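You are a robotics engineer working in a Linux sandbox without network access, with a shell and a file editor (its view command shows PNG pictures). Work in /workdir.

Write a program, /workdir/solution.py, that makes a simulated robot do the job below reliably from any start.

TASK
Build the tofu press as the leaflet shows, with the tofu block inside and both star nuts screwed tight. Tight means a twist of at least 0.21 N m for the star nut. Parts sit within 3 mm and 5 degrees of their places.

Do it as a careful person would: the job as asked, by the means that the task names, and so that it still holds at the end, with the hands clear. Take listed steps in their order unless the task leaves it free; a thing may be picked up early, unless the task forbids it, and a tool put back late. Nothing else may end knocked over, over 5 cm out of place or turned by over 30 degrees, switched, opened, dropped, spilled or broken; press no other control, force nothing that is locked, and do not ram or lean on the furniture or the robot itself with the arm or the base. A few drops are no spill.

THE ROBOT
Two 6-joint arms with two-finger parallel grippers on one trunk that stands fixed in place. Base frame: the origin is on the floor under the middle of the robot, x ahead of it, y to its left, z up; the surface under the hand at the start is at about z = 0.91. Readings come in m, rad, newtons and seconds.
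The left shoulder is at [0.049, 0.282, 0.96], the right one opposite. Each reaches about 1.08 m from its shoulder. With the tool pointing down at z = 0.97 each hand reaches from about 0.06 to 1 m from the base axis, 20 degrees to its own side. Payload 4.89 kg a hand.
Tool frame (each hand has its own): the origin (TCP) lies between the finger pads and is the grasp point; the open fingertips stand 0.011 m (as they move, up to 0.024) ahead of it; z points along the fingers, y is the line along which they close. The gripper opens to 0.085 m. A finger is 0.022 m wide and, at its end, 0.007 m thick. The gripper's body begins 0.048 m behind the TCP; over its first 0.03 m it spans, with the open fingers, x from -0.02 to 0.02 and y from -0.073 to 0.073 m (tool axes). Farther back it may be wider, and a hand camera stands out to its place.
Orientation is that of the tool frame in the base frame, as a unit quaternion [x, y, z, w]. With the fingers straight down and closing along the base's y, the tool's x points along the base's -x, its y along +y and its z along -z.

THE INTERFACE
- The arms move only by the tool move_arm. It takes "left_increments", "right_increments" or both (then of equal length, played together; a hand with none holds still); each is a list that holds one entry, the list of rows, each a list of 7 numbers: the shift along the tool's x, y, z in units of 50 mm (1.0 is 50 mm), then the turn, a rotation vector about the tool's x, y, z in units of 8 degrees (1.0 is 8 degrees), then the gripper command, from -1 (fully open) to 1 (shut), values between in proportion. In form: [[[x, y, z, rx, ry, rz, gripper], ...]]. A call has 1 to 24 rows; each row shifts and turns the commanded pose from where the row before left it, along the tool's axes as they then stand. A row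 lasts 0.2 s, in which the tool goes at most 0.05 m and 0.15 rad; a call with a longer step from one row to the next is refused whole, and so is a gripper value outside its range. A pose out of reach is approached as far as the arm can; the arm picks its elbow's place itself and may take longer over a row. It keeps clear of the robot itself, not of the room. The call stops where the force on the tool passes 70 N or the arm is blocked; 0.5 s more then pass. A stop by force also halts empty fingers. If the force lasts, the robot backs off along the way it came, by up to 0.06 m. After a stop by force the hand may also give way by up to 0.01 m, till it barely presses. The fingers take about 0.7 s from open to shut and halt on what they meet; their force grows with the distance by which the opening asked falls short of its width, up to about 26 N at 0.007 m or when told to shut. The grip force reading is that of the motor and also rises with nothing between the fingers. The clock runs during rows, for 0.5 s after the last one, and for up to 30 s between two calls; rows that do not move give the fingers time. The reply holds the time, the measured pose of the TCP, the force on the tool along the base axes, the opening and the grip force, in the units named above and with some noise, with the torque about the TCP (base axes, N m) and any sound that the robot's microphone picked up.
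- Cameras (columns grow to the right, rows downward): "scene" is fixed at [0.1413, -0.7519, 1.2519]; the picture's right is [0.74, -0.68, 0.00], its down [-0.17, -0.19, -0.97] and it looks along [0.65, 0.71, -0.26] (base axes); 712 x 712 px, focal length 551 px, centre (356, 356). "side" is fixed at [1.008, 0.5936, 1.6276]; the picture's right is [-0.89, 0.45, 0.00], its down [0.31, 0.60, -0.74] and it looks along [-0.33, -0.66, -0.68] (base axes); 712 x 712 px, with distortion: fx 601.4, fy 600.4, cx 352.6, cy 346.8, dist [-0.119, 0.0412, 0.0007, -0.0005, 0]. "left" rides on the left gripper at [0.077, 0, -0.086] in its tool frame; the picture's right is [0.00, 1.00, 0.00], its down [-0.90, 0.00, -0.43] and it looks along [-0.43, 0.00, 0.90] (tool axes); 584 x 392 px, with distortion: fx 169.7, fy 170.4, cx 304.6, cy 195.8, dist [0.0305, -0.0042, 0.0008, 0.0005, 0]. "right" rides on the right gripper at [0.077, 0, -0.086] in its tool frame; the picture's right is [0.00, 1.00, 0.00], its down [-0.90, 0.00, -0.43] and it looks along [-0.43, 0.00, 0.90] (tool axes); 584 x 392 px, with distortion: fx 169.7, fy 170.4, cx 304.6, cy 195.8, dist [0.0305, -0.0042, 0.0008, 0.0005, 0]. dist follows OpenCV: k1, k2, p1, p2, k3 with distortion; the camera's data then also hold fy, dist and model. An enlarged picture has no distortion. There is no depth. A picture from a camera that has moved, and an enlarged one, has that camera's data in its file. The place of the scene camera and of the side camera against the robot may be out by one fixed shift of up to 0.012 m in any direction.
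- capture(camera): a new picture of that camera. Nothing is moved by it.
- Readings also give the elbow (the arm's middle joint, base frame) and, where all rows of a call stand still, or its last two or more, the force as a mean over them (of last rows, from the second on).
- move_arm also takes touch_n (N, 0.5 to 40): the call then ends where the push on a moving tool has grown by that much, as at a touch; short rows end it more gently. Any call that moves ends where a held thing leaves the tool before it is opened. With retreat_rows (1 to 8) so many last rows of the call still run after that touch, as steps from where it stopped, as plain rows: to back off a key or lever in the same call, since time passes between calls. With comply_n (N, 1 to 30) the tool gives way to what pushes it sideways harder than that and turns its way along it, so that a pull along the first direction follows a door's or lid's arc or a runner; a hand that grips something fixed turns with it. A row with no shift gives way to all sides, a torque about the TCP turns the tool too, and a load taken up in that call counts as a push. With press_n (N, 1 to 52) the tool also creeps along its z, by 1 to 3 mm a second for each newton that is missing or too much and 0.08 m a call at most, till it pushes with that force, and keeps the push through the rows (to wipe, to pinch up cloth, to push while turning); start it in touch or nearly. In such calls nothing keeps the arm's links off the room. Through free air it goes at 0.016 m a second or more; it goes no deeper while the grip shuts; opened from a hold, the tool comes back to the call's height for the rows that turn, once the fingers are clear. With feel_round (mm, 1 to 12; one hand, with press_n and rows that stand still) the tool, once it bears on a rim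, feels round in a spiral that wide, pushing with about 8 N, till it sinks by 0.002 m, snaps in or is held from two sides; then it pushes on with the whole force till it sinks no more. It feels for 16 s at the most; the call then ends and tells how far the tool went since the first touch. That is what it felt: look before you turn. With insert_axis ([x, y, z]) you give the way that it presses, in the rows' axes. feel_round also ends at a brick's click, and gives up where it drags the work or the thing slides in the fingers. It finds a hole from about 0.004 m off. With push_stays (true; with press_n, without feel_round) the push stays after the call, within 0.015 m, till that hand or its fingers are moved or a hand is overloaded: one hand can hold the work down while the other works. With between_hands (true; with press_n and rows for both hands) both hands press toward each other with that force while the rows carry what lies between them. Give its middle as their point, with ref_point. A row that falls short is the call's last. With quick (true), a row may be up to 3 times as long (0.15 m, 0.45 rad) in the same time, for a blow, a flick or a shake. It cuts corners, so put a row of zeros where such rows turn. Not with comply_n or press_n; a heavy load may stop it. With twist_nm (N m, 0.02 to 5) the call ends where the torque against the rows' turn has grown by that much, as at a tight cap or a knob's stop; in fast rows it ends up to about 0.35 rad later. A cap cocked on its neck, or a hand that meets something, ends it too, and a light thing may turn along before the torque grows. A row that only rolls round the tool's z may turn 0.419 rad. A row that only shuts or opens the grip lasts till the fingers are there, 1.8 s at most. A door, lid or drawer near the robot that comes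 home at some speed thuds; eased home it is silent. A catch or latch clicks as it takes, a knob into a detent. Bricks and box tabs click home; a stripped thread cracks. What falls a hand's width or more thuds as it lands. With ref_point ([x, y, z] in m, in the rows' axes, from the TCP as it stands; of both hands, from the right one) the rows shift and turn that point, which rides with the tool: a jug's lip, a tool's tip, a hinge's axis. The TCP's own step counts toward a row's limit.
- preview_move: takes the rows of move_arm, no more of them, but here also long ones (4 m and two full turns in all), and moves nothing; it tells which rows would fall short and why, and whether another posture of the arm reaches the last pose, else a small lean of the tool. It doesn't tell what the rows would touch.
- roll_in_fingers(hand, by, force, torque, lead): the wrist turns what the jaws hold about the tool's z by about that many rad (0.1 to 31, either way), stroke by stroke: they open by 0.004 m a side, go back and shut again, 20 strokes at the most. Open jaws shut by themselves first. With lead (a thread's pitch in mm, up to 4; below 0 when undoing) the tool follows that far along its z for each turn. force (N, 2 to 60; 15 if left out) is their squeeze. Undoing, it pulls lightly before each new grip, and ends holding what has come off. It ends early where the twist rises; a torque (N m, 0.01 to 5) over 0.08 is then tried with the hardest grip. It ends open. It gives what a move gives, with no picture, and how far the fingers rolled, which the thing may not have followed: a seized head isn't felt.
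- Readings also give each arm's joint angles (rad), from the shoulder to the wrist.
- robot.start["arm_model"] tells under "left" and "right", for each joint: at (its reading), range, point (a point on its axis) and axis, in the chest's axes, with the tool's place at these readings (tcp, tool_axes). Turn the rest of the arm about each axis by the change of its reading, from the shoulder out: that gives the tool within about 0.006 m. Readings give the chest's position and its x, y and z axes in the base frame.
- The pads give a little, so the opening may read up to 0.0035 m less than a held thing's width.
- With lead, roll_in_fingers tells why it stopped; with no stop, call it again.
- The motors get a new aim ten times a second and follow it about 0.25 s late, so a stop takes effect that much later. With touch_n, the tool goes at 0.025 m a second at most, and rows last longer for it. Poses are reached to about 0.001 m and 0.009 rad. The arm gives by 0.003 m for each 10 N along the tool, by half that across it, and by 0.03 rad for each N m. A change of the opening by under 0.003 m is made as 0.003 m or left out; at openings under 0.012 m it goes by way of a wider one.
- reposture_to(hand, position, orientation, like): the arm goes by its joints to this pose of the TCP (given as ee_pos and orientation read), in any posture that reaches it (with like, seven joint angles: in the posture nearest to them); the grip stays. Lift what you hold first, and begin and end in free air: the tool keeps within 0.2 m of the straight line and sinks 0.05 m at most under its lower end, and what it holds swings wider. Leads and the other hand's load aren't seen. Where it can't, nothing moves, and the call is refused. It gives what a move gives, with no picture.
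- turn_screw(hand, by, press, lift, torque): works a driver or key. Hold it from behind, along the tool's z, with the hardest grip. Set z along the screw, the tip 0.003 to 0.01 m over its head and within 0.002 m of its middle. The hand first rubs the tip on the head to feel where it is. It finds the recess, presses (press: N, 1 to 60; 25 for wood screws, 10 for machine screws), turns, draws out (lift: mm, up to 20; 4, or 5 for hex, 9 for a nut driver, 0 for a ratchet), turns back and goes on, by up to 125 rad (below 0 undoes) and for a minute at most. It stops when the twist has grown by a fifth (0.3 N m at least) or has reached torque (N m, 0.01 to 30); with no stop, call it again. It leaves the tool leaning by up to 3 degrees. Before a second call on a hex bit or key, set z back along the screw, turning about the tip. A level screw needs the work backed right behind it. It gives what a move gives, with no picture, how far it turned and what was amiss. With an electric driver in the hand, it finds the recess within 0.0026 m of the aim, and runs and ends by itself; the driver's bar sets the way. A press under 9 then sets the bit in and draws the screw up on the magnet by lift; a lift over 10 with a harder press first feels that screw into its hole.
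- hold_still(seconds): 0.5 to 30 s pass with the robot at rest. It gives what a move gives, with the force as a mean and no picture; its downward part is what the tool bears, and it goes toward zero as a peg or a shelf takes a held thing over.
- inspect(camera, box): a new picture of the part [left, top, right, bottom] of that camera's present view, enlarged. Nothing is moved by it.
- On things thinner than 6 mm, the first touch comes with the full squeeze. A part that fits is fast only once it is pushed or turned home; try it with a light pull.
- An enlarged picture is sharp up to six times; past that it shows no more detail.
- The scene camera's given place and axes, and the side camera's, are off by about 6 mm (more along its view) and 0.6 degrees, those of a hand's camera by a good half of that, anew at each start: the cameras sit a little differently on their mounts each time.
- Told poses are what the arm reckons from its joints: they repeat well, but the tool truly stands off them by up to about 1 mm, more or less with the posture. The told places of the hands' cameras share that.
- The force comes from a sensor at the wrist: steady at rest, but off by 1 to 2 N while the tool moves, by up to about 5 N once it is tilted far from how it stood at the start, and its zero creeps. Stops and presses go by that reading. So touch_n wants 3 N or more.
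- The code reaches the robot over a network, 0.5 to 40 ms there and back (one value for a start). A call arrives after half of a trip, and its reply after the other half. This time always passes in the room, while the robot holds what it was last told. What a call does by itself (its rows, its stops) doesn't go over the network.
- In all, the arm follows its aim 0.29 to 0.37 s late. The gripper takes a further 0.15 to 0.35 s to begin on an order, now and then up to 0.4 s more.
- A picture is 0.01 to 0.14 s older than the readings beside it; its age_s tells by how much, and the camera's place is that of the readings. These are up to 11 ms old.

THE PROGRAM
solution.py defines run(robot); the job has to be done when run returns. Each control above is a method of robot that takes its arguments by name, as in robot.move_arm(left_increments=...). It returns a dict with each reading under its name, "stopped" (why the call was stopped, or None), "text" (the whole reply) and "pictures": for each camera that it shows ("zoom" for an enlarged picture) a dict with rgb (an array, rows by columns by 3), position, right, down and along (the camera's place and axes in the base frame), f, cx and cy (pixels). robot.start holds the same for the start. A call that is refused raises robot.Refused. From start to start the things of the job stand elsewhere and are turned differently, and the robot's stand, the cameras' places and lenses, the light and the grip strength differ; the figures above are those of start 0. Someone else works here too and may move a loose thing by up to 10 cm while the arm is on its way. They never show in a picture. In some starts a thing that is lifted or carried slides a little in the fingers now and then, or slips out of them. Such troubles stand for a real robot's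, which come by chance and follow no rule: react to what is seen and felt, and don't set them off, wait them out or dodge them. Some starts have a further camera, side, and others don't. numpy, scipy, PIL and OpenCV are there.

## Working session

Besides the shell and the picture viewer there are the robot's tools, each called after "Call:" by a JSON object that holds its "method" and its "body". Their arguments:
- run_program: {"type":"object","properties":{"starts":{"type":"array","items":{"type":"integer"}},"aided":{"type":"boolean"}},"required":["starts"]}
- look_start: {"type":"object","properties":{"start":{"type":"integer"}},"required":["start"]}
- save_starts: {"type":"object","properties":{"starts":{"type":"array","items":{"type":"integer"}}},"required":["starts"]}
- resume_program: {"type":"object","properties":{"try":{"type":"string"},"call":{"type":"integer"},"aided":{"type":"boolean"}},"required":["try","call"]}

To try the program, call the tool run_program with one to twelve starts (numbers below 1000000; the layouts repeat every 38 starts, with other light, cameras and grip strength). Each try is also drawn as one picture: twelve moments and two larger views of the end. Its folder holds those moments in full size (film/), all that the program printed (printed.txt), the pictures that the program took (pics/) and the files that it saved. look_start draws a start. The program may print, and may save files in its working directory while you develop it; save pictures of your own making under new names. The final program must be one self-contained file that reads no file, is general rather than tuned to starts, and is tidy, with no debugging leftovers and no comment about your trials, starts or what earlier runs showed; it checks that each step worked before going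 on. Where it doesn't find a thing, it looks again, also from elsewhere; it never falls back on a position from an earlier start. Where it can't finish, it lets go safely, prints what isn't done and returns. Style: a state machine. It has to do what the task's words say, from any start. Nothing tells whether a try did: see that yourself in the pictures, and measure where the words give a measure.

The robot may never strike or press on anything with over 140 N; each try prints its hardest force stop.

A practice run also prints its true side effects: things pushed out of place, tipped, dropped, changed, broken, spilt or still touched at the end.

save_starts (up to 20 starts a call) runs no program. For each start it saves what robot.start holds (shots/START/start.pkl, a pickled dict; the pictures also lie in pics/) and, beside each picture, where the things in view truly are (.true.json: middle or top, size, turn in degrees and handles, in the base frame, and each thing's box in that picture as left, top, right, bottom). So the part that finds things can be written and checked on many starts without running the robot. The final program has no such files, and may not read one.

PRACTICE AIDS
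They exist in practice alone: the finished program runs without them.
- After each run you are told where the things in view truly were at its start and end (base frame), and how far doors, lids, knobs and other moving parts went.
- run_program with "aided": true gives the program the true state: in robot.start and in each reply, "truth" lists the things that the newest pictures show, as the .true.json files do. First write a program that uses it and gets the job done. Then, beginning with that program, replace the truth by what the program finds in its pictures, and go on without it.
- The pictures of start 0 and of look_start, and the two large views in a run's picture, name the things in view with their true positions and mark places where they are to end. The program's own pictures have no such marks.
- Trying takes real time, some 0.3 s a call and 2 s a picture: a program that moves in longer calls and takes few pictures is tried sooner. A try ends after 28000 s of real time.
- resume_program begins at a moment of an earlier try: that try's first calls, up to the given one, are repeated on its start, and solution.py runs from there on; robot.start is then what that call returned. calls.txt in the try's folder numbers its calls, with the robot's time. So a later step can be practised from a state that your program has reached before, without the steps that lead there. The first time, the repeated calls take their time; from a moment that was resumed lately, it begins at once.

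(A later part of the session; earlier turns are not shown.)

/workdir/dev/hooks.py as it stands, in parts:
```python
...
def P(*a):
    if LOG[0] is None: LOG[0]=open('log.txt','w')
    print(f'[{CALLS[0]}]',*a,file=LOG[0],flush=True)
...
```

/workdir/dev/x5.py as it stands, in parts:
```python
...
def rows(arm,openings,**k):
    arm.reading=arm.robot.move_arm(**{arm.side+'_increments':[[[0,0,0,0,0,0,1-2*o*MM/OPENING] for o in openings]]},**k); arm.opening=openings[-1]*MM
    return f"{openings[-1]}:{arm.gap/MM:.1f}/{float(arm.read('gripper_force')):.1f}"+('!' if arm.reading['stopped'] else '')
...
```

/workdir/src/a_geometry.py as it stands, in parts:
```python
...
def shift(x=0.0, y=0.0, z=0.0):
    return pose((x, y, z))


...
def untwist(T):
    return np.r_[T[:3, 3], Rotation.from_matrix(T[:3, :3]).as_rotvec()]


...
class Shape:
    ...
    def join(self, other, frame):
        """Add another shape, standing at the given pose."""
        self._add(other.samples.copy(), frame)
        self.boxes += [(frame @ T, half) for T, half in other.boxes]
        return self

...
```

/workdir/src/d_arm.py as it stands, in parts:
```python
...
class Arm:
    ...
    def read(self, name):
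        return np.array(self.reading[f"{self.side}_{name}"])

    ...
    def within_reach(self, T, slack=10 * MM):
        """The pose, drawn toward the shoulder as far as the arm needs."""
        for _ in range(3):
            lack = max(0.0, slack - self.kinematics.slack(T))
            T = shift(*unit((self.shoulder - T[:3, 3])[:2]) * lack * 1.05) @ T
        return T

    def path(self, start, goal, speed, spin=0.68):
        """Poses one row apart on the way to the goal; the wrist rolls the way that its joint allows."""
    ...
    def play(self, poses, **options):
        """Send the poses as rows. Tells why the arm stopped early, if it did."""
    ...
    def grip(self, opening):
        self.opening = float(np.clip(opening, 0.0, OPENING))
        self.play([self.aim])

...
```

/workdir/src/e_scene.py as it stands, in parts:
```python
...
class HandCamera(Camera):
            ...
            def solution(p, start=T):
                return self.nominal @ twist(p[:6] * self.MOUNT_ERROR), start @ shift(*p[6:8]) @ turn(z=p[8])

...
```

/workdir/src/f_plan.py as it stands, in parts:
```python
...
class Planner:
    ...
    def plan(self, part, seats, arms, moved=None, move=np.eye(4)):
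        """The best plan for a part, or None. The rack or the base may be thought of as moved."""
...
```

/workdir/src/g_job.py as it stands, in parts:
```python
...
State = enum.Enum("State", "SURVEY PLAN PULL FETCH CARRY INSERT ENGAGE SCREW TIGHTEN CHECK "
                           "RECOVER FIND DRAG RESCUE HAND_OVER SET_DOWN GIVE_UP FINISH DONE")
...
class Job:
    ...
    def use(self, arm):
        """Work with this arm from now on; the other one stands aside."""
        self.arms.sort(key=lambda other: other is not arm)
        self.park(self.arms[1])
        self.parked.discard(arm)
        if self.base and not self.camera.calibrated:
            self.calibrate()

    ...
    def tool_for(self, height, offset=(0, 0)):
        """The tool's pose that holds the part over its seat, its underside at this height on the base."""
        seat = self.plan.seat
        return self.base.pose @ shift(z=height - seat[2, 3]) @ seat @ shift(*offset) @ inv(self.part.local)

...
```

```bash
cd /workdir; cat src/c_vision.py src/c_xsearch.py
```

```text
from b_parts import *  # build:drop


# ---------------------------------------------------------------------------
# Finding edge models in pictures
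# ---------------------------------------------------------------------------

# Ranges of lightness, chroma and hue in CIE Lab, and how softly each range ends.
COLOURS = {"red": ((20, 75), (36, 99), (10, 41)),
           "brown": ((20, 62), (17, 35), (36, 57)),
           "orange": ((30, 88), (28, 60), (49, 69)),
           "yellow": ((45, 100), (24, 55), (64, 112)),
           "white": ((70, 100), (0, 17), (-180, 180))}
COLOUR_MARGIN = (20, 9, 9)
WORKSPACE = np.array([[0.12, -0.7], [1.2, 0.7]])

# How far a pose may be off its guess: shifts along x, y, z and turns about them.
FLAT = np.array([20 * MM, 20 * MM, 0, 0, 0, 10 * DEG])
LOOSE = np.array([20 * MM, 20 * MM, 6 * MM, 4 * DEG, 4 * DEG, 10 * DEG])
IN_PLANE, UPRIGHT = (0, 1, 5), (0, 2, 4)


def likeness(lab, colours):
    """How well Lab values fit any of the named colours, from 0 to 1."""
    values = (lab[..., 0], np.hypot(lab[..., 1], lab[..., 2]), np.degrees(np.arctan2(lab[..., 2], lab[..., 1])))
    return np.max([np.prod([np.clip(1 + np.minimum(v - low, high - v) / margin, 0, 1)
                            for v, (low, high), margin in zip(values, COLOURS[name], COLOUR_MARGIN)], 0)
                   for name in colours], 0).astype(np.float32)


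class View:
    """An undistorted picture, its camera's pose and the boxes of the hand that stands in its way."""

    def __init__(self, picture, camera, blinds=()):
        lab = cv2.cvtColor(np.asarray(picture["rgb"], np.float32) / 255, cv2.COLOR_RGB2Lab)
        self.lab = cv2.GaussianBlur(lab, (0, 0), 0.7)
        self.size = np.array(lab.shape[1::-1])
        self.f, self.centre = picture["f"], np.array([picture["cx"], picture["cy"]]) - 0.5
        self.camera, self.blinds = camera, list(blinds)

    eye = property(lambda self: self.camera[:3, 3])

    def project(self, points):
        local = apply(inv(self.camera), points)
        return local[..., :2] / np.maximum(local[..., 2:], 1e-3) * self.f + self.centre

    def frames(self, points):
        pixels = self.project(points)
        return ((pixels > 3) & (pixels < self.size - 4)).all(-1)

    def sees(self, points, boxes):
        return self.frames(points) & ~hidden(points, self.eye, self.blinds + list(boxes))

    def sample(self, pixels, method=cv2.INTER_LINEAR):
        pixels = pixels.astype(np.float32)
        return cv2.remap(self.lab, pixels[..., 0], pixels[..., 1], method, borderMode=cv2.BORDER_REPLICATE)

    def tint(self, shape, T, boxes, colours):
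        """How much of a shape's bulk shows one of the colours."""
        points = lattice(shape.boxes_at(T), (-0.6, 0, 0.6))
        points = points[self.sees(points, boxes)]
        return float(likeness(self.sample(self.project(points)[None]), colours).mean()) if len(points) else 0.0


def edges_across(view, pixels, along, across, width):
    """The places and strengths of the strongest edges on a line across each pixel."""
    steps = np.arange(-2 * width, 2 * width + 1) / 2
    line = pixels[:, None] + steps[:, None] * across[:, None]
    profile = sum(view.sample(line + k * along[:, None], cv2.INTER_CUBIC) for k in (-0.4, -0.2, 0, 0.2, 0.4)) / 5
    slope = np.linalg.norm(profile[:, 2:] - profile[:, :-2], axis=2)
    slope *= 50 / np.clip(profile[:, 1:-1, 0], 25, 50)
    before, middle, after = slope[:, :-2], slope[:, 1:-1], slope[:, 2:]
    peak = middle * ((middle > before) & (middle >= after) & (middle > 0.8))
    place = steps[2:-2] + 0.25 * (before - after) / np.minimum(before - 2 * middle + after, -1e-6)
    best = np.argsort(-peak, axis=1)[:, :max(4, width // 3)]
    peak = np.take_along_axis(peak, best, 1)
    return np.take_along_axis(place, best, 1), peak ** 2 / (peak ** 2 + 2.5 ** 2)


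class Trace:
    """The edges that some views show across each visible edge point of a shape."""

    def __init__(self, views, shape, T, boxes, reach):
        self.whole = 0.0
        found = [self._follow(view, shape, T, boxes, reach) for view in views]
        self.points, self.weight, self.pixel, self.lever = (np.concatenate([f[k] for f in found]) for k in range(4))
        peaks = max(f[4].shape[1] for f in found)
        self.offset, self.strength = (np.vstack([np.pad(f[k], ((0, 0), (0, peaks - f[k].shape[1]))) for f in found])
                                      for k in (4, 5))

    def _follow(self, view, shape, T, boxes, reach):
        index, weight = shape.edges_from(apply(inv(T), view.eye))
        self.whole += weight.sum()
        shown = view.sees(apply(T, shape.point[index]), boxes)
        index, weight = index[shown], weight[shown]
        points = apply(T, shape.point[index])
        pixels, local = view.project(points), apply(inv(view.camera), points)
        along = view.project(points + shape.tangent[index] @ T[:3, :3].T * MM) - pixels
        across = unit(along)[:, ::-1] * [1, -1]
        pixel = local[:, 2] / view.f
        lever = np.c_[across, -(across * local[:, :2]).sum(1) / local[:, 2]] @ view.camera[:3, :3].T
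        place = strength = np.zeros((0, 1))
        if len(index):
            along = unit(along) * np.maximum(np.linalg.norm(along, axis=1) * shape.span[index] / MM, 3)[:, None]
            place, strength = edges_across(view, pixels, along, across, min(int(reach / np.median(pixel)) + 5, 150))
        return points, weight, pixel, lever, place * pixel[:, None], strength

    def jacobian(self, frame):
        """How far each point moves across its edge as the shape shifts and turns in the frame."""
        lever = self.lever @ frame[:3, :3]
        return np.c_[lever, np.cross(apply(inv(frame), self.points), lever)]

    def match(self, moved, gate):
        """For each point, moved across its edge by so much: the way to the best edge near it, and its worth."""
        error = self.offset - moved[:, None]
        worth = self.strength * np.exp(-0.5 * (error / np.maximum(gate, 0.8 * self.pixel)[:, None]) ** 2)
        best = np.arange(len(moved)), worth.argmax(1)
        return error[best], worth[best]

    def sweep(self, frame, axes, reach):
        """The best of all moves along three axes of the frame that shift no point by much more than the reach."""
        J = self.jacobian(frame)[:, axes]
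        cell = max(reach / 9, 0.35 * MM, 0.7 * np.median(self.pixel))
        count = math.ceil(reach / cell)
        scale = cell / np.where(np.array(axes) < 3, 1.0, np.maximum(np.percentile(np.abs(J), 90, axis=0), 5 * MM))
        moves = np.array(list(itertools.product(range(-count, count + 1), repeat=3)), float)
        bins = np.arange(-4 * count, 4 * count + 1) * cell / 2
        ridge = np.array([self.match(np.full(len(J), place), 0.7 * cell)[1] for place in bins]).T
        ridge = (ridge * self.weight[:, None]).astype(np.float32)
        some = slice(None, None, 1 + len(J) // 500)
        column = np.rint((moves * scale) @ J[some].T / (cell / 2)).astype(int) + 4 * count
        score = ridge[some][np.arange(column.shape[1]), column.clip(0, len(bins) - 1)].sum(1)
        score *= 1 - 0.04 * (moves ** 2).sum(1) / count ** 2
        move = np.zeros(6)
        move[list(axes)] = moves[score.argmax()] * scale
        return move, cell


Fit = collections.namedtuple("Fit", "pose support firm seen information")


def fit(views, shape, T, boxes=(), reach=6 * MM, sigma=FLAT, pivot=np.eye(4), axes=IN_PLANE):
    """Move a shape from its guessed pose till its edges lie on those of the views.

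    The freedoms are counted in the pivot frame, given in the shape's own. Tells the pose, the share of the
    visible edges that the views bear out, that share for the direction of the shift that is borne out least,
    the share of the edges that is visible, and the information on the freedoms.
    """
    start = frame = T @ pivot
    prior = 1 / np.maximum(sigma, 1e-6) ** 2
    gate = reach / 2
    for stage in range(4):
        trace = Trace(views, shape, frame @ inv(pivot), boxes, 1.5 * reach if stage == 0 else 3 * gate)
        if len(trace.weight) < 12:
            return Fit(T, 0.0, 0.0, 0.0, np.zeros((6, 6)))
        move = np.zeros(6)
        if stage == 0 and reach > 1.2 * MM:
            move, gate = trace.sweep(frame, axes, reach)
        J, drift = trace.jacobian(frame), untwist(inv(start) @ frame)
        for _ in range(4):
            error, worth = trace.match(J @ move, gate)
            weight = worth * trace.weight / np.maximum(0.6 * MM, 1.5 * trace.pixel) ** 2
            information = J.T @ (J * weight[:, None])
            move += np.linalg.solve(information + np.diag(prior), J.T @ (weight * error) - prior * (drift + move))
        frame = frame @ twist(move)
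        gate = max(0.55 * gate, 0.25 * MM)
    worth = trace.match(J @ move, 0.35 * MM)[1]
    support = float(np.average(worth, weights=trace.weight))
    pull = trace.weight[:, None] * (trace.lever @ frame[:3, :2]) ** 2
    firm = float(((worth @ pull + support) / (pull.sum(0) + 1)).min())
    return Fit(frame @ inv(pivot), support, firm, trace.weight.sum() / trace.whole, information)


def top_outline(shape, rest):
    """The height at which a resting shape has most of its upward edges, and which points lie there."""
    points, R = apply(rest, shape.point), rest[:3, :3]
    upward = (np.maximum(shape.face_a @ R[2], shape.face_b @ R[2]) > 0.95) & shape.convex
    heights = points[upward, 2]
    level = max(np.unique(heights.round(3)), key=lambda z: shape.span[upward][np.abs(heights - z) < MM].sum())
    return level, upward & (np.abs(points[:, 2] - level) < MM)


def candidates(view, shape, rest, colours, period, count):
    """Poses on the counter at which the top outline and colour of a resting shape suit the picture best."""
    level, chosen = top_outline(shape, rest)
    outline, tangent = apply(rest, shape.point[chosen])[:, :2], shape.tangent[chosen] @ rest[:2, :3].T
    radius = np.linalg.norm(outline, axis=1).max()
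    cell = np.clip(radius / 30, 2 * MM, 3.5 * MM)
    xs, ys = (np.arange(low, high, cell) for low, high in WORKSPACE.T)
    ground = np.dstack([*np.meshgrid(xs, ys), np.full((len(ys), len(xs)), level)])
    framed = view.frames(ground)
    if framed.sum() < 100:
        return []
    window = ndimage.find_objects(framed.astype(int))[0]
    ground, framed = ground[window], framed[window]
    plan = cv2.GaussianBlur(view.sample(view.project(ground)), (0, 0), 0.6)
    dy, dx = np.gradient(plan, axis=(0, 1))
    energy = (dx * dx + dy * dy).sum(2) + 3.0 ** 2
    layers = [cv2.GaussianBlur((layer.sum(2) / energy * framed).astype(np.float32), (0, 0), 0.6)
              for layer in (dy * dy - dx * dx, -2 * dx * dy)] + [likeness(plan, colours) * framed]
    half = math.ceil(radius / cell) + 1
    yaws = np.linspace(0, period, math.ceil(period * radius / (1.5 * cell)), endpoint=False)
    best, best_yaw = np.zeros(framed.shape, np.float32), np.zeros(framed.shape)
    for yaw in yaws:
        spots = np.rint(outline @ turn(z=yaw)[:2, :2].T / cell).astype(np.int32) + half
        angle = 2 * (np.arctan2(tangent[:, 1], tangent[:, 0]) + yaw)
        kernels = np.zeros((3, 2 * half + 1, 2 * half + 1), np.float32)
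        for kernel, wave in zip(kernels, (np.cos(angle), np.sin(angle))):
            np.add.at(kernel, (spots[:, 1], spots[:, 0]), wave * shape.span[chosen] / shape.span[chosen].sum())
        cv2.fillConvexPoly(kernels[2], cv2.convexHull(spots), 1.0)
        kernels[2] /= kernels[2].sum()
        a, b, colour = (cv2.filter2D(layer, -1, kernel, borderType=cv2.BORDER_CONSTANT)
                        for layer, kernel in zip(layers, kernels))
        score = (a + b) * np.minimum(colour + 0.05, 0.8)
        best_yaw[score > best] = yaw
        best = np.maximum(best, score)
    rows, columns = np.nonzero((best == ndimage.maximum_filter(best, 9)) & (best > 0.08))
    order = np.argsort(-best[rows, columns])[:count]
    return [shift(*ground[r, c, :2]) @ turn(z=best_yaw[r, c]) @ rest for r, c in zip(rows[order], columns[order])]
from c_vision import *  # build:drop


# ---------------------------------------------------------------------------
# Searching for a part that may lie in any attitude
# ---------------------------------------------------------------------------

TUMBLED = np.r_[[6 * MM] * 3, [8 * DEG] * 3]


def refine(views, kind, T, boxes, sigma=TUMBLED):
    """Fit a part to the views with all its freedoms."""
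    for reach in (4 * MM, MM):
        result = fit(views, kind.shape, T, boxes, reach, sigma, inv(T) @ shift(*apply(T, kind.middle)))
        T = result.pose
    return result


def visible_edges(shape, eye):
    """Short segments along the edges that a shape shows to an eye in its own frame, and their weights."""
    index, weight = shape.edges_from(eye)
    half = shape.tangent[index] * shape.span[index, None] / 2
    return np.stack([shape.point[index] - half, shape.point[index] + half], 1), weight


class Relief:
    """How high some boxes stand over each spot of the counter."""

    CELL = 2 * MM

    def __init__(self, boxes):
        self.map = np.full(np.ceil(np.ptp(WORKSPACE, axis=0) / self.CELL).astype(int), COUNTER)
        for T, half in boxes:
            points = apply(T, np.stack(np.meshgrid(*(np.linspace(-h, h, int(2 * h / MM) + 2) for h in half)), -1))
            np.maximum.at(self.map, self.cells(points), points[..., 2])
        self.map = ndimage.grey_erosion(self.map, 3)

    def cells(self, points):
        index = ((points[..., :2] - WORKSPACE[0]) / self.CELL).astype(int).clip(0, np.array(self.map.shape) - 1)
        return index[..., 0], index[..., 1]

    def gap(self, points):
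        """How far each set of points could still fall."""
        return (points[..., 2] - self.map[self.cells(points)]).min(-1)


class Clues:
    """A view's colour, and for each direction its distances to the edges that no known segment explains."""

    BINS = 12

    def __init__(self, view, colours, explained):
        self.view, self.colour = view, likeness(view.lab, colours)
        dy, dx = np.gradient(view.lab, axis=(0, 1))
        slope = np.sqrt((dx * dx + dy * dy).sum(2)) * 50 / np.clip(view.lab[..., 0], 25, 50)
        angle = np.arctan2(2 * (dx * dy).sum(2), (dx * dx - dy * dy).sum(2)) / 2
        rows, columns = np.indices(slope.shape, np.float32)
        edges = slope > 2.2
        for side in (-1, 1):
            beside = columns + side * np.cos(angle), rows + side * np.sin(angle)
            edges &= slope >= cv2.remap(slope, *beside, cv2.INTER_LINEAR)
        known, layers = np.rint(view.project(explained)).astype(np.int32), []
        for way in np.arange(self.BINS) * math.pi / self.BINS:
            fresh = (edges & (np.abs(wrap(angle + math.pi / 2 - way, math.pi)) < 16 * DEG)).astype(np.uint8)
            alike = np.abs(wrap(self.slant(view.project(explained)) - way, math.pi)) < 35 * DEG
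            cv2.polylines(fresh, list(known[alike]), False, 0, 3)
            layers.append(cv2.distanceTransform(1 - fresh, cv2.DIST_L2, 3))
        self.distance = np.array(layers)

    @staticmethod
    def slant(segments):
        along = segments[..., 1, :] - segments[..., 0, :]
        return np.arctan2(along[..., 1], along[..., 0])

    def spots(self, pixels):
        index = np.rint(pixels).astype(int).clip(0, self.view.size - 1)
        return index[..., 1], index[..., 0]

    def tint(self, points):
        return self.colour[self.spots(self.view.project(points))]

    def support(self, segments, blur):
        pixels = self.view.project(segments)
        way = np.rint(self.slant(pixels) * self.BINS / math.pi).astype(int) % self.BINS
        return np.exp(-0.5 * (self.distance[(way, *self.spots(pixels.mean(-2)))] / blur) ** 2)


class Search:
    """Strews guesses where the views show a part's colour, drops them onto the known things, given as shapes
    with their poses, and nudges them toward the edges that those things do not explain."""

    def __init__(self, views, kind, known):
        self.views, self.kind, self.random = views, kind, np.random.default_rng(0)
        self.boxes = [box for shape, T in known for box in shape.boxes_at(T)]
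        self.relief, self.clues = Relief(self.boxes), []
        for view in views:
            segments = np.vstack([apply(T, visible_edges(shape, apply(inv(T), view.eye))[0]) for shape, T in known])
            self.clues.append(Clues(view, kind.colours, segments[view.sees(segments.mean(1), self.boxes)]))
        self.ways = unit(self.random.normal(size=(300, 3)))
        self.outlines = np.array([self.outline(way) for way in self.ways]) - kind.middle
        self.body = self.random.permutation(lattice(kind.shape.boxes, (-1, -0.5, 0, 0.5, 1)))[:120] - kind.middle
        self.skin = 0.8 * (self.random.choice(kind.shape.point, 24) - kind.middle)

    def outline(self, way, count=40):
        segments, weight = visible_edges(self.kind.shape, self.kind.middle + 0.35 * way)
        return segments[np.searchsorted(np.cumsum(weight), (np.arange(count) + 0.5) * weight.sum() / count)]

    @staticmethod
    def placed(points, R, p):
        return points @ R.transpose(0, 2, 1) + p[:, None]

    def rate(self, R, p, blur):
        """The worth of guesses, given as rotations and the places of the part's middle."""
        skin, score = self.placed(self.skin, R, p), 0
        for clues in self.clues:
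            way = (np.einsum("nij,ni->nj", R, clues.view.eye - p) @ self.ways.T).argmax(1)
            segments = self.placed(self.outlines[way].reshape(len(p), -1, 3), R, p).reshape(len(p), -1, 2, 3)
            tint = np.minimum(0.3 + 1.2 * clues.tint(skin).mean(1), 1)
            score += clues.support(segments, blur).mean(1) * tint / len(self.clues)
        return score - self.unrest(R, p)

    def unrest(self, R, p):
        """How much it speaks against guesses that they sink into the known things or float over them."""
        gap = self.relief.gap(self.placed(self.body, R, p))
        return np.maximum(-gap - 3 * MM, 0) / (60 * MM) + np.maximum(gap - 3 * MM, 0) / (300 * MM)

    def strew(self, near, count=5000):
        random = self.random
        spots = np.c_[random.normal(near[:2], 0.09, (4 * count, 2)), np.zeros(4 * count)]
        spots[:, 2] = 6 * MM - self.relief.gap(spots[:, None])
        odds = np.mean([clues.tint(spots) for clues in self.clues], 0) ** 2 + 1e-3
        p = random.choice(spots, count, p=odds / odds.sum())
        lean = random.normal(size=(count, 3)) * [1, 1, 0] * random.choice([0, 10, 30], (count, 1)) * DEG
        rest = np.c_[random.integers(4, size=count) * math.pi / 2, random.uniform(0, 2 * math.pi, count)]
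        R = (Rotation.from_rotvec(lean) * Rotation.from_euler("xz", rest)).as_matrix()
        p[:, 2] -= self.relief.gap(self.placed(self.body, R, p))
        return R, p, self.rate(R, p, 4.0)

    def guesses(self, near, count=10):
        R, p, score = (np.concatenate(column) for column in zip(*(self.strew(near) for _ in range(20))))
        for keep, blur in ((2500, 4.0), (1200, 3.0), (600, 2.0), (300, 1.3)):
            best = np.argsort(-score)[:keep]
            R, p = R[best], p[best]
            score = self.rate(R, p, blur)
            for _ in range(25):
                step = self.random.normal(size=(keep, 6)) * self.random.integers(2, size=(keep, 6)) * blur * MM
                turned = Rotation.from_rotvec(step[:, 3:] * 4 / norm(self.kind.size)).as_matrix() @ R
                trial = self.rate(turned, p + step[:, :3], blur)
                better = trial > score
                R[better], score[better] = turned[better], trial[better]
                p[better] += step[better, :3]
        poses = []
        for k in np.argsort(-score):
            T = pose(p[k], R[k]) @ shift(*-self.kind.middle)
            if len(poses) < count and all(self.kind.apart(T, other) > 5 * MM for other in poses):
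                poses.append(T)
        return poses

    def worth(self, result):
        R, p = result.pose[None, :3, :3], apply(result.pose, [self.kind.middle])
        tint = np.mean([clues.tint(self.placed(self.skin, R, p)) for clues in self.clues])
        if tint < 0.15 or result.firm < 0.7 * self.kind.proof:
            return 0.0
        return result.support * min(1.0, 0.5 + result.seen) - min(self.unrest(R, p)[0], 0.12)

    def best(self, near, hints):
        """The part's likeliest pose near a spot or at one of the hinted poses, and its worth."""
        kind = self.kind
        results = [refine(self.views, kind, T, self.boxes) for T in hints + self.guesses(near)]
        T = max(results, key=self.worth).pose
        results.append(refine(self.views, kind, T @ kind.flip, self.boxes))
        result = max(results, key=self.worth)
        overturned = kind.reversible and result.pose[2, 2] < 0
        return result.pose @ kind.flip if overturned else result.pose, self.worth(result)
```

```bash
cd /workdir; cat src/a_geometry.py
```

```text
import collections
import enum
import functools
import itertools
import math

import cv2
import numpy as np
from scipy import ndimage
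from scipy.optimize import least_squares
from scipy.spatial import cKDTree
from scipy.spatial.transform import Rotation

MM = 1e-3
DEG = math.pi / 180
UP = np.array([0.0, 0.0, 1.0])


# ---------------------------------------------------------------------------
# Poses are 4 x 4 matrices
# ---------------------------------------------------------------------------

def pose(position=(0, 0, 0), rotation=np.eye(3)):
    T = np.eye(4)
    T[:3, :3] = rotation
    T[:3, 3] = position
    return T


def shift(x=0.0, y=0.0, z=0.0):
    return pose((x, y, z))


def turn(x=0.0, y=0.0, z=0.0):
    return pose(rotation=Rotation.from_rotvec([x, y, z]).as_matrix())


def twist(v):
    return shift(*v[:3]) @ turn(*v[3:])


def untwist(T):
    return np.r_[T[:3, 3], Rotation.from_matrix(T[:3, :3]).as_rotvec()]


def inv(T):
    return np.linalg.inv(T)


def apply(T, points):
    return np.asarray(points) @ T[:3, :3].T + T[:3, 3]


def about(point, move):
    """A move along the base axes that turns about the given point."""
    return shift(*point) @ move @ shift(*-np.asarray(point))


def heading(T):
    return math.atan2(T[1, 0], T[0, 0])


def wrap(angle, period=2 * math.pi):
    return (angle + period / 2) % period - period / 2


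def unit(v):
    v = np.asarray(v, float)
    return v / np.maximum(np.linalg.norm(v, axis=-1, keepdims=True), 1e-12)


def norm(v):
    return float(np.linalg.norm(v))


# ---------------------------------------------------------------------------
# Edge models
# ---------------------------------------------------------------------------

def rounded(length, width, radius, steps=4):
    """Anticlockwise outline of a rectangle with round corners."""
    points = []
    for k, (sx, sy) in enumerate([(1, 1), (-1, 1), (-1, -1), (1, -1)]):
        for a in (np.linspace(0, 90, steps + 1) if radius else [0]):
            a = (a + 90 * k) * DEG
            points.append([sx * (length / 2 - radius) + radius * math.cos(a),
                           sy * (width / 2 - radius) + radius * math.sin(a)])
    return np.array(points)


def circle(radius, count=24):
    a = np.arange(count) * 2 * math.pi / count
    return np.c_[np.cos(a), np.sin(a)] * np.reshape(radius, (-1, 1))


class Shape:
    """Points along a part's edges and the boxes that its bulk fills. Built in mm, kept in m."""

    def __init__(self, spacing=2.5):
        self.spacing = spacing
        self.samples = np.zeros((0, 14))
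        self.boxes = []

    point = property(lambda self: self.samples[:, 0:3])
    tangent = property(lambda self: self.samples[:, 3:6])
    face_a = property(lambda self: self.samples[:, 6:9])
    face_b = property(lambda self: self.samples[:, 9:12])
    convex = property(lambda self: self.samples[:, 12] > 0)
    span = property(lambda self: self.samples[:, 13])

    def prism(self, outline, bottom, top, chamfer=0.0, frame=np.eye(4), hole=False, rims=(True, True)):
        """Add the edges of an outline drawn from bottom to top, its rims chamfered."""
        ring = np.c_[outline, np.zeros(len(outline))][::-1 if hole else 1]
        out = np.cross(unit(np.roll(ring, -1, 0) - ring), UP)
        before = np.roll(out, 1, 0)
        inner = ring - chamfer * (out + before) / (1 + (out * before).sum(1))[:, None]
        rows = []

        def edge(p, q, a, b, convex, count):
            along = (np.arange(count)[:, None] + 0.5) / count
            rest = np.r_[unit(q - p), a, b, convex, norm(q - p) / count * MM]
            rows.append(np.c_[(p + along * (q - p)) * MM, np.tile(rest, (count, 1))])

        for i in range(len(ring)):
            j = (i + 1) % len(ring)
            count = max(1, round(norm(ring[j] - ring[i]) / self.spacing))
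            for z, sense, shown in ((bottom, -1, rims[0]), (top, 1, rims[1])):
                cap = sense * UP
                if not shown:
                    edge(ring[i] + z * UP, ring[j] + z * UP, out[i], -cap, False, count)
                elif chamfer:
                    bevel = unit(out[i] + cap)
                    low = z * UP - chamfer * cap
                    edge(inner[i] + z * UP, inner[j] + z * UP, cap, bevel, True, count)
                    edge(ring[i] + low, ring[j] + low, bevel, out[i], True, count)
                else:
                    edge(ring[i] + z * UP, ring[j] + z * UP, cap, out[i], True, count)
            edge(ring[i] + (bottom + chamfer) * UP, ring[i] + (top - chamfer) * UP, before[i], out[i],
                 np.cross(before[i], out[i])[2] > 0, max(1, round((top - bottom) / self.spacing)))
        self._add(np.vstack(rows), frame)
        return self

    def bulk(self, xs, ys, zs, frame=np.eye(4)):
        """Add a box that hides what lies behind it."""
        low, high = np.sort(np.array([xs, ys, zs], float), 1).T * MM
        self.boxes.append((frame @ shift(*(low + high) / 2), (high - low) / 2))
        return self

    def column(self, radius, zs, frame=np.eye(4)):
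        """Add the bulk of an upright cylinder."""
        side = (-0.68 * radius, 0.68 * radius)
        return self.bulk(side, side, zs, frame).bulk(side, side, zs, frame @ turn(z=math.pi / 4))

    def join(self, other, frame):
        """Add another shape, standing at the given pose."""
        self._add(other.samples.copy(), frame)
        self.boxes += [(frame @ T, half) for T, half in other.boxes]
        return self

    def _add(self, rows, frame):
        for k in range(0, 12, 3):
            rows[:, k:k + 3] = rows[:, k:k + 3] @ frame[:3, :3].T
        rows[:, :3] += frame[:3, 3]
        self.samples = np.vstack([self.samples, rows])

    def boxes_at(self, T):
        return [(T @ B, half) for B, half in self.boxes]

    def edges_from(self, eye):
        """Which points show as edges to an eye in the shape's frame, and how much each one counts."""
        toward = unit(eye - self.point)
        a, b = (toward * self.face_a).sum(1), (toward * self.face_b).sum(1)
        outline = (a * b < 0) & self.convex
        crease = (a > 0.05) & (b > 0.05) & ((self.face_a * self.face_b).sum(1) < 0.8)
        index = np.flatnonzero(outline | crease)
        index = index[~hidden(self.point[index], eye, self.boxes)]
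        return index, np.where(outline[index], 1.0, 0.4) * self.span[index] / (2.5 * MM)


def hidden(points, eye, boxes):
    """Which points have a box between them and the eye."""
    result = np.zeros(len(points), bool)
    for T, half in boxes:
        origin = (eye - T[:3, 3]) @ T[:3, :3]
        ray = (points - eye) @ T[:3, :3]
        ray[np.abs(ray) < 1e-9] = 1e-9
        a, b = (-half - origin) / ray, (half - origin) / ray
        enter, leave = np.minimum(a, b).max(1), np.maximum(a, b).min(1)
        result |= (0 < enter) & (enter < leave) & (enter < 0.997)
    return result


def clearance(points, boxes):
    """The least distance from any of the points to any of the boxes; below zero one lies inside."""
    if not len(points) or not boxes:
        return math.inf
    T, half = (np.array(column) for column in zip(*boxes))
    out = np.abs(T[:, :3, :3].transpose(0, 2, 1) @ (points.T - T[:, :3, 3:])) - half[..., None]
    deepest = out.max(1).min()
    return deepest if deepest < 0 else math.sqrt((np.maximum(out, 0) ** 2).sum(1).min())


def hull(points):
    """The outline round points, as seen from above."""
    return cv2.convexHull(points[:, :2].astype(np.float32))


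def outside(outline, points):
    """How far the farthest of the points lies outside an outline, as seen from above."""
    return max([0.0] + [-cv2.pointPolygonTest(outline, (float(x), float(y)), True) for x, y, _ in points])


def lattice(boxes, steps=(-1, 1)):
    """Points spread through each box, by default its corners."""
    spread = np.array(list(itertools.product(steps, repeat=3)))
    return np.vstack([apply(T, spread * half) for T, half in boxes] or [np.zeros((0, 3))])
```

Call:
{"method": "run_program", "body": {"starts": [0], "aided": true}}

```text
start 0: the program ran to its end; ended at 770 s after 303 calls; force stops 0; side effects: none; picture: runs/040_start0/film.png
truly, at the start (base frame, m): press base middle [0.752, -0.055, 0.967], turned -142.0 degrees; long mould board middle [0.916, 0.116, 0.943], turned -143.0 degrees; short mould board middle [0.863, 0.186, 0.94], turned -143.0 degrees; long mould board middle [0.942, 0.081, 0.943], turned -143.0 degrees; short mould board middle [0.89, 0.151, 0.94], turned -143.0 degrees; drain grid middle [0.546, -0.325, 0.914], turned -71.0 degrees; tofu block middle [0.534, -0.16, 0.931], turned -112.0 degrees; pressing lid middle [0.628, -0.234, 0.926], turned 133.0 degrees; press bar middle [0.634, 0.017, 0.917], turned -130.0 degrees; star nut middle [0.464, -0.27, 0.921], turned -90.0 degrees; star nut middle [0.393, -0.21, 0.921], turned 48.0 degrees; tofu dish middle [0.534, -0.16, 0.915], turned -112.0 degrees; trivet middle [0.707, -0.396, 0.919], turned -135.0 degrees; measuring jug middle [0.87, -0.233, 0.982], turned -105.0 degrees
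truly, at the end (base frame, m): press base middle [0.723, -0.074, 0.967], turned -143.0 degrees; long mould board middle [0.703, -0.047, 0.952], turned -143.0 degrees; short mould board middle [0.684, -0.104, 0.955], turned 127.0 degrees; long mould board middle [0.744, -0.101, 0.952], turned -143.0 degrees; short mould board middle [0.764, -0.043, 0.955], turned 127.0 degrees; drain grid middle [0.725, -0.073, 0.934], turned 38.0 degrees; tofu block middle [0.727, -0.072, 0.955], turned -143.0 degrees; pressing lid middle [0.726, -0.074, 0.988], turned -143.0 degrees; press bar middle [0.723, -0.074, 1.011], turned -143.0 degrees; star nut middle [0.792, -0.022, 1.029], turned -4.0 degrees; star nut middle [0.655, -0.126, 1.029], turned 118.0 degrees
truly, parts that move: kitchen scale tare button slides from 0 (shut) to 2 (open) mm: -0 at the start, -0 to -0 on the way, -0 at the end
The press is built.
```

```bash
cd /workdir; cat > dev/build.py <<'EOF'
"""Concatenate src/*.py into solution.py."""
import glob,re,sys
head=open('/workdir/dev/head.txt').read()
text=head
for f in sorted(glob.glob('/workdir/src/*.py')):
    body=''.join(l for l in open(f) if '# build:drop' not in l).strip('\n')
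    text+=('' if text is head else '\n\n')+body+'\n'
out=sys.argv[1] if len(sys.argv)>1 else '/workdir/solution.py'
open(out,'w').write(text)
compile(text,out,'exec')
print(out,len(text.splitlines()),'lines; over 120:',[i+1 for i,l in enumerate(text.splitlines()) if len(l)>120])
EOF
cat > dev/head.txt <<'EOF'
"""Builds the tofu press: long boards, short boards, drain grid, tofu, lid, bar and two star nuts.

Every part is found by fitting a model of its edges to the pictures. A state machine fetches the parts in the
leaflet's order, measures how each one sits in the fingers, lowers it into place by touch and checks it in new
pictures. A part that has been moved or has slipped out is sought, set right and taken again.
"""

EOF
python dev/build.py /tmp/sol.py
cat > dev/x6.py <<'EOF'
"""Recovery experiment: open the fingers for a moment on the way, then let the program cope."""
import sys,os; sys.path[:0]=['/workdir/src','/workdir/dev']
import hooks
from hooks import *
K=int(os.getcwd().split('start')[-1]); rng=np.random.default_rng(K)
def drop(job,share):
    arm=job.arm; goal=arm.within_reach(job.tool_for(HEADROOM-COUNTER)); was=arm.opening
    way=[arm.aim,arm.within_reach(shift(z=max(0,goal[2,3]-arm.aim[2,3]))@arm.aim),goal]
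    poses=[T for a,b in zip(way,way[1:]) for T in arm.path(a,b,CARRY)]
    k=int(share*(len(poses)-1))
    if k>18: arm.play(poses[:k-18]); poses=poses[k-18:]; k=18
    poses=(poses+[poses[-1]]*4)[:k+4]; rows=[]; aim=arm.aim; wide=job.plan.width+4*MM
    for i,T in enumerate(poses):
        st,aim=untwist(inv(aim)@T),T
        rows.append([*(st[:3]/ROW_SHIFT).tolist(),*(st[3:]/ROW_TURN).tolist(),1-2*(wide if i>=k else arm.opening)/OPENING])
    arm.reading=arm.robot.move_arm(**{arm.side+'_increments':[rows]}); arm.aim=arm.pose; arm.opening=wide
    arm.play([arm.aim]*3); arm.grip(was)
def make(drops,last=9,shares=(.1,.55)):
    done=set()
    class X(Job):
        def on_carry(s):
            if s.step in drops and s.step not in done:
                done.add(s.step); share=rng.uniform(*shares); P('INJECT %.2f'%share); s.use(s.plan.arm); drop(s,share)
            return Job.on_carry(s)
        def on_plan(s):
            return State.FINISH if s.step>last else Job.on_plan(s)
    return X
EOF
cat > solution.py <<'EOF'
import sys; sys.path.insert(0,'/workdir/dev')
from x6 import *
def run(robot): hooks.run(robot,make([(0,),(1,),(2,),(3,)][K%4],last=K%4))
EOF
```

```text
/tmp/sol.py 2043 lines; over 120: [264, 1278, 1467, 1509, 1753]
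```

Call:
{"method": "run_program", "body": {"starts": [4,5,6,3,8,9], "aided": true}}

```text
start 4: the program ran to its end; ended at 213 s after 82 calls; force stops 0; side effects: none; picture: runs/041_start4/film.png
truly, at the start (base frame, m): press base middle [0.789, 0.041, 0.967], turned -145.0 degrees; long mould board middle [0.932, 0.242, 0.943], turned -136.0 degrees; short mould board middle [0.872, 0.306, 0.94], turned -136.0 degrees; long mould board middle [0.962, 0.21, 0.943], turned -136.0 degrees; short mould board middle [0.902, 0.274, 0.94], turned -136.0 degrees; drain grid middle [0.528, -0.159, 0.914], turned -61.0 degrees; tofu block middle [0.589, -0.035, 0.931], turned -129.0 degrees; pressing lid middle [0.686, -0.141, 0.926], turned -129.0 degrees; press bar middle [0.687, 0.125, 0.917], turned -142.0 degrees; star nut middle [0.427, -0.131, 0.921], turned 68.0 degrees; star nut middle [0.479, -0.065, 0.921], turned -147.0 degrees; tofu dish middle [0.589, -0.035, 0.915], turned -129.0 degrees; trivet middle [0.743, -0.29, 0.919], turned -135.0 degrees; board rack middle [0.917, 0.258, 0.916], turned -136.0 degrees
truly, at the end (base frame, m): press base middle [0.789, 0.041, 0.967], turned -145.0 degrees; long mould board middle [0.932, 0.242, 0.943], turned -136.0 degrees; short mould board middle [0.872, 0.306, 0.94], turned -136.0 degrees; long mould board middle [0.808, 0.013, 0.952], turned 35.0 degrees; short mould board middle [0.902, 0.274, 0.94], turned -136.0 degrees; drain grid middle [0.528, -0.159, 0.914], turned -61.0 degrees; tofu block middle [0.589, -0.035, 0.931], turned -129.0 degrees; pressing lid middle [0.686, -0.141, 0.926], turned -129.0 degrees; press bar middle [0.687, 0.125, 0.917], turned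 -142.0 degrees; star nut middle [0.427, -0.131, 0.921], turned 68.0 degrees; star nut middle [0.479, -0.065, 0.921], turned -147.0 degrees
truly, parts that move: kitchen scale tare button slides from 0 (shut) to 2 (open) mm: -0 at the start, -0 to -0 on the way, -0 at the end
carry: the long board is not seen in the fingers
The press is built.

start 5: the program ran to its end; ended at 215 s after 96 calls; force stops 0; side effects: none; picture: runs/041_start5/film.png
truly, at the start (base frame, m): press base middle [0.746, 0.095, 0.967], turned -147.0 degrees; long mould board middle [0.926, 0.257, 0.943], turned -145.0 degrees; short mould board middle [0.876, 0.329, 0.94], turned -145.0 degrees; long mould board middle [0.951, 0.221, 0.943], turned -145.0 degrees; short mould board middle [0.901, 0.293, 0.94], turned -145.0 degrees; drain grid middle [0.558, -0.187, 0.914], turned -142.0 degrees; tofu block middle [0.525, 0.011, 0.931], turned -129.0 degrees; pressing lid middle [0.628, -0.097, 0.926], turned -53.0 degrees; press bar middle [0.676, 0.177, 0.917], turned -135.0 degrees; star nut middle [0.463, -0.062, 0.921], turned -151.0 degrees; star nut middle [0.431, -0.127, 0.921], turned -173.0 degrees; tofu dish middle [0.525, 0.011, 0.915], turned -129.0 degrees
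truly, at the end (base frame, m): press base middle [0.746, 0.095, 0.967], turned -147.0 degrees; long mould board middle [0.727, 0.123, 0.952], turned -147.0 degrees; short mould board middle [0.876, 0.329, 0.94], turned -145.0 degrees; long mould board middle [0.764, 0.066, 0.952], turned -147.0 degrees; short mould board middle [0.901, 0.293, 0.94], turned -145.0 degrees; drain grid middle [0.558, -0.187, 0.914], turned -142.0 degrees; tofu block middle [0.525, 0.011, 0.931], turned -129.0 degrees; pressing lid middle [0.628, -0.097, 0.926], turned -53.0 degrees; press bar middle [0.676, 0.177, 0.917], turned -135.0 degrees; star nut middle [0.463, -0.062, 0.921], turned -151.0 degrees; star nut middle [0.431, -0.127, 0.921], turned -173.0 degrees
truly, parts that move: kitchen scale tare button slides from 0 (shut) to 2 (open) mm: -0 at the start, -0 to -0 on the way, -0 at the end
carry: the long board is not seen in the fingers
The press is built.

start 6: the program ran to its end; ended at 402 s after 151 calls; force stops 0; side effects: none; picture: runs/041_start6/film.png
truly, at the start (base frame, m): press base middle [0.723, 0.045, 0.967], turned -134.0 degrees; long mould board middle [0.864, 0.247, 0.943], turned -150.0 degrees; short mould board middle [0.821, 0.324, 0.94], turned -150.0 degrees; long mould board middle [0.886, 0.209, 0.943], turned -150.0 degrees; short mould board middle [0.843, 0.286, 0.94], turned -150.0 degrees; drain grid middle [0.521, -0.171, 0.914], turned 148.0 degrees; tofu block middle [0.495, -0.008, 0.931], turned -128.0 degrees; pressing lid middle [0.619, -0.11, 0.926], turned -4.0 degrees; press bar middle [0.641, 0.163, 0.917], turned -143.0 degrees; star nut middle [0.422, -0.078, 0.921], turned -49.0 degrees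; star nut middle [0.353, -0.138, 0.921], turned -23.0 degrees; tofu dish middle [0.495, -0.008, 0.915], turned -128.0 degrees
truly, at the end (base frame, m): press base middle [0.723, 0.045, 0.967], turned -134.0 degrees; long mould board middle [0.699, 0.069, 0.952], turned -134.0 degrees; short mould board middle [0.821, 0.324, 0.94], turned -150.0 degrees; long mould board middle [0.747, 0.021, 0.952], turned -134.0 degrees; short mould board middle [0.758, 0.081, 0.955], turned -44.0 degrees; drain grid middle [0.521, -0.171, 0.914], turned 148.0 degrees; tofu block middle [0.495, -0.008, 0.931], turned -128.0 degrees; pressing lid middle [0.619, -0.11, 0.926], turned -4.0 degrees; press bar middle [0.641, 0.163, 0.917], turned -143.0 degrees; star nut middle [0.422, -0.078, 0.921], turned -49.0 degrees; star nut middle [0.353, -0.138, 0.921], turned -23.0 degrees
truly, parts that move: kitchen scale tare button slides from 0 (shut) to 2 (open) mm: -0 at the start, -0 to -0 on the way, -0 at the end; dial turns from 0 (shut) to 355 (open) degrees: 0 at the start, 0 to 0 on the way, 0 at the end
carry: the short board is not seen in the fingers
The press is built.

start 3: the program ran to its end; ended at 361 s after 162 calls; force stops 0; side effects: none; picture: runs/041_start3/film.png
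truly, at the start (base frame, m): press base middle [0.757, -0.072, 0.967], turned -139.0 degrees; long mould board middle [0.921, 0.121, 0.943], turned -134.0 degrees; short mould board middle [0.857, 0.181, 0.94], turned -134.0 degrees; long mould board middle [0.953, 0.09, 0.943], turned -134.0 degrees; short mould board middle [0.889, 0.151, 0.94], turned -134.0 degrees; drain grid middle [0.593, -0.305, 0.914], turned -148.0 degrees; tofu block middle [0.534, -0.131, 0.931], turned -135.0 degrees; pressing lid middle [0.662, -0.209, 0.926], turned 126.0 degrees; press bar middle [0.669, 0.016, 0.917], turned -135.0 degrees; star nut middle [0.454, -0.263, 0.921], turned 106.0 degrees; star nut middle [0.507, -0.236, 0.921], turned 134.0 degrees; tofu dish middle [0.534, -0.131, 0.915], turned -135.0 degrees
truly, at the end (base frame, m): press base middle [0.757, -0.072, 0.967], turned -139.0 degrees; long mould board middle [0.735, -0.046, 0.952], turned -139.0 degrees; short mould board middle [0.719, -0.105, 0.955], turned -49.0 degrees; long mould board middle [0.78, -0.097, 0.952], turned -139.0 degrees; short mould board middle [0.795, -0.038, 0.955], turned 131.0 degrees; drain grid middle [0.593, -0.305, 0.914], turned -148.0 degrees; tofu block middle [0.534, -0.131, 0.931], turned -135.0 degrees; pressing lid middle [0.662, -0.209, 0.926], turned 126.0 degrees; press bar middle [0.669, 0.016, 0.917], turned -135.0 degrees; star nut middle [0.454, -0.263, 0.921], turned 106.0 degrees; star nut middle [0.507, -0.236, 0.921], turned 134.0 degrees
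truly, parts that move: kitchen scale tare button slides from 0 (shut) to 2 (open) mm: -0 at the start, -0 to -0 on the way, -0 at the end
carry: the short board is not seen in the fingers
The press is built.

start 8: the program ran to its end; ended at 230 s after 88 calls; force stops 0; side effects: none; picture: runs/041_start8/film.png
truly, at the start (base frame, m): press base middle [0.797, 0.036, 0.967], turned -134.0 degrees; long mould board middle [0.965, 0.248, 0.943], turned -129.0 degrees; short mould board middle [0.897, 0.303, 0.94], turned -129.0 degrees; long mould board middle [0.999, 0.22, 0.943], turned -129.0 degrees; short mould board middle [0.931, 0.275, 0.94], turned -129.0 degrees; drain grid middle [0.574, -0.238, 0.914], turned -170.0 degrees; tofu block middle [0.592, -0.051, 0.931], turned -147.0 degrees; pressing lid middle [0.669, -0.143, 0.926], turned -64.0 degrees; press bar middle [0.714, 0.152, 0.917], turned -142.0 degrees; star nut middle [0.485, -0.156, 0.921], turned 38.0 degrees; star nut middle [0.475, -0.087, 0.921], turned 31.0 degrees; tofu dish middle [0.592, -0.051, 0.915], turned -147.0 degrees; trivet middle [0.742, -0.29, 0.919], turned -135.0 degrees
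truly, at the end (base frame, m): press base middle [0.797, 0.036, 0.967], turned -134.0 degrees; long mould board middle [0.95, 0.249, 0.943], turned -140.0 degrees; short mould board middle [0.893, 0.315, 0.94], turned -140.0 degrees; long mould board middle [0.821, 0.013, 0.952], turned 46.0 degrees; short mould board middle [0.92, 0.281, 0.94], turned -141.0 degrees; drain grid middle [0.574, -0.238, 0.914], turned -170.0 degrees; tofu block middle [0.592, -0.051, 0.931], turned -147.0 degrees; pressing lid middle [0.669, -0.143, 0.926], turned -64.0 degrees; press bar middle [0.714, 0.152, 0.917], turned -142.0 degrees; star nut middle [0.485, -0.156, 0.921], turned 38.0 degrees; star nut middle [0.475, -0.087, 0.921], turned 31.0 degrees
truly, parts that move: kitchen scale tare button slides from 0 (shut) to 2 (open) mm: -0 at the start, -0 to -0 on the way, -0 at the end
carry: the long board is not seen in the fingers
The press is built.

start 9: the program ran to its end; ended at 188 s after 87 calls; force stops 0; side effects: none; picture: runs/041_start9/film.png
truly, at the start (base frame, m): press base middle [0.625, 0.039, 0.967], turned -134.0 degrees; long mould board middle [0.752, 0.227, 0.943], turned -131.0 degrees; short mould board middle [0.686, 0.285, 0.94], turned -131.0 degrees; long mould board middle [0.785, 0.198, 0.943], turned -131.0 degrees; short mould board middle [0.719, 0.256, 0.94], turned -131.0 degrees; drain grid middle [0.431, -0.22, 0.914], turned 67.0 degrees; tofu block middle [0.428, -0.034, 0.931], turned -133.0 degrees; pressing lid middle [0.519, -0.132, 0.926], turned 55.0 degrees; press bar middle [0.539, 0.11, 0.917], turned -143.0 degrees; star nut middle [0.316, -0.111, 0.921], turned -125.0 degrees; star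 nut middle [0.37, -0.137, 0.921], turned -41.0 degrees; tofu dish middle [0.428, -0.034, 0.915], turned -133.0 degrees; trivet middle [0.601, -0.29, 0.919], turned -135.0 degrees; measuring jug middle [0.764, -0.127, 0.982], turned -105.0 degrees; board rack middle [0.736, 0.241, 0.916], turned -131.0 degrees
truly, at the end (base frame, m): press base middle [0.625, 0.039, 0.967], turned -134.0 degrees; long mould board middle [0.601, 0.063, 0.952], turned -134.0 degrees; short mould board middle [0.686, 0.285, 0.94], turned -131.0 degrees; long mould board middle [0.65, 0.016, 0.952], turned -134.0 degrees; short mould board middle [0.719, 0.256, 0.94], turned -131.0 degrees; drain grid middle [0.431, -0.22, 0.914], turned 67.0 degrees; tofu block middle [0.428, -0.034, 0.931], turned -133.0 degrees; pressing lid middle [0.519, -0.132, 0.926], turned 55.0 degrees; press bar middle [0.539, 0.11, 0.917], turned -143.0 degrees; star nut middle [0.316, -0.111, 0.921], turned -125.0 degrees; star nut middle [0.37, -0.137, 0.921], turned -41.0 degrees
truly, parts that move: kitchen scale tare button slides from 0 (shut) to 2 (open) mm: -0 at the start, -0 to -0 on the way, -0 at the end
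carry: the long board is not seen in the fingers
The press is built.
```

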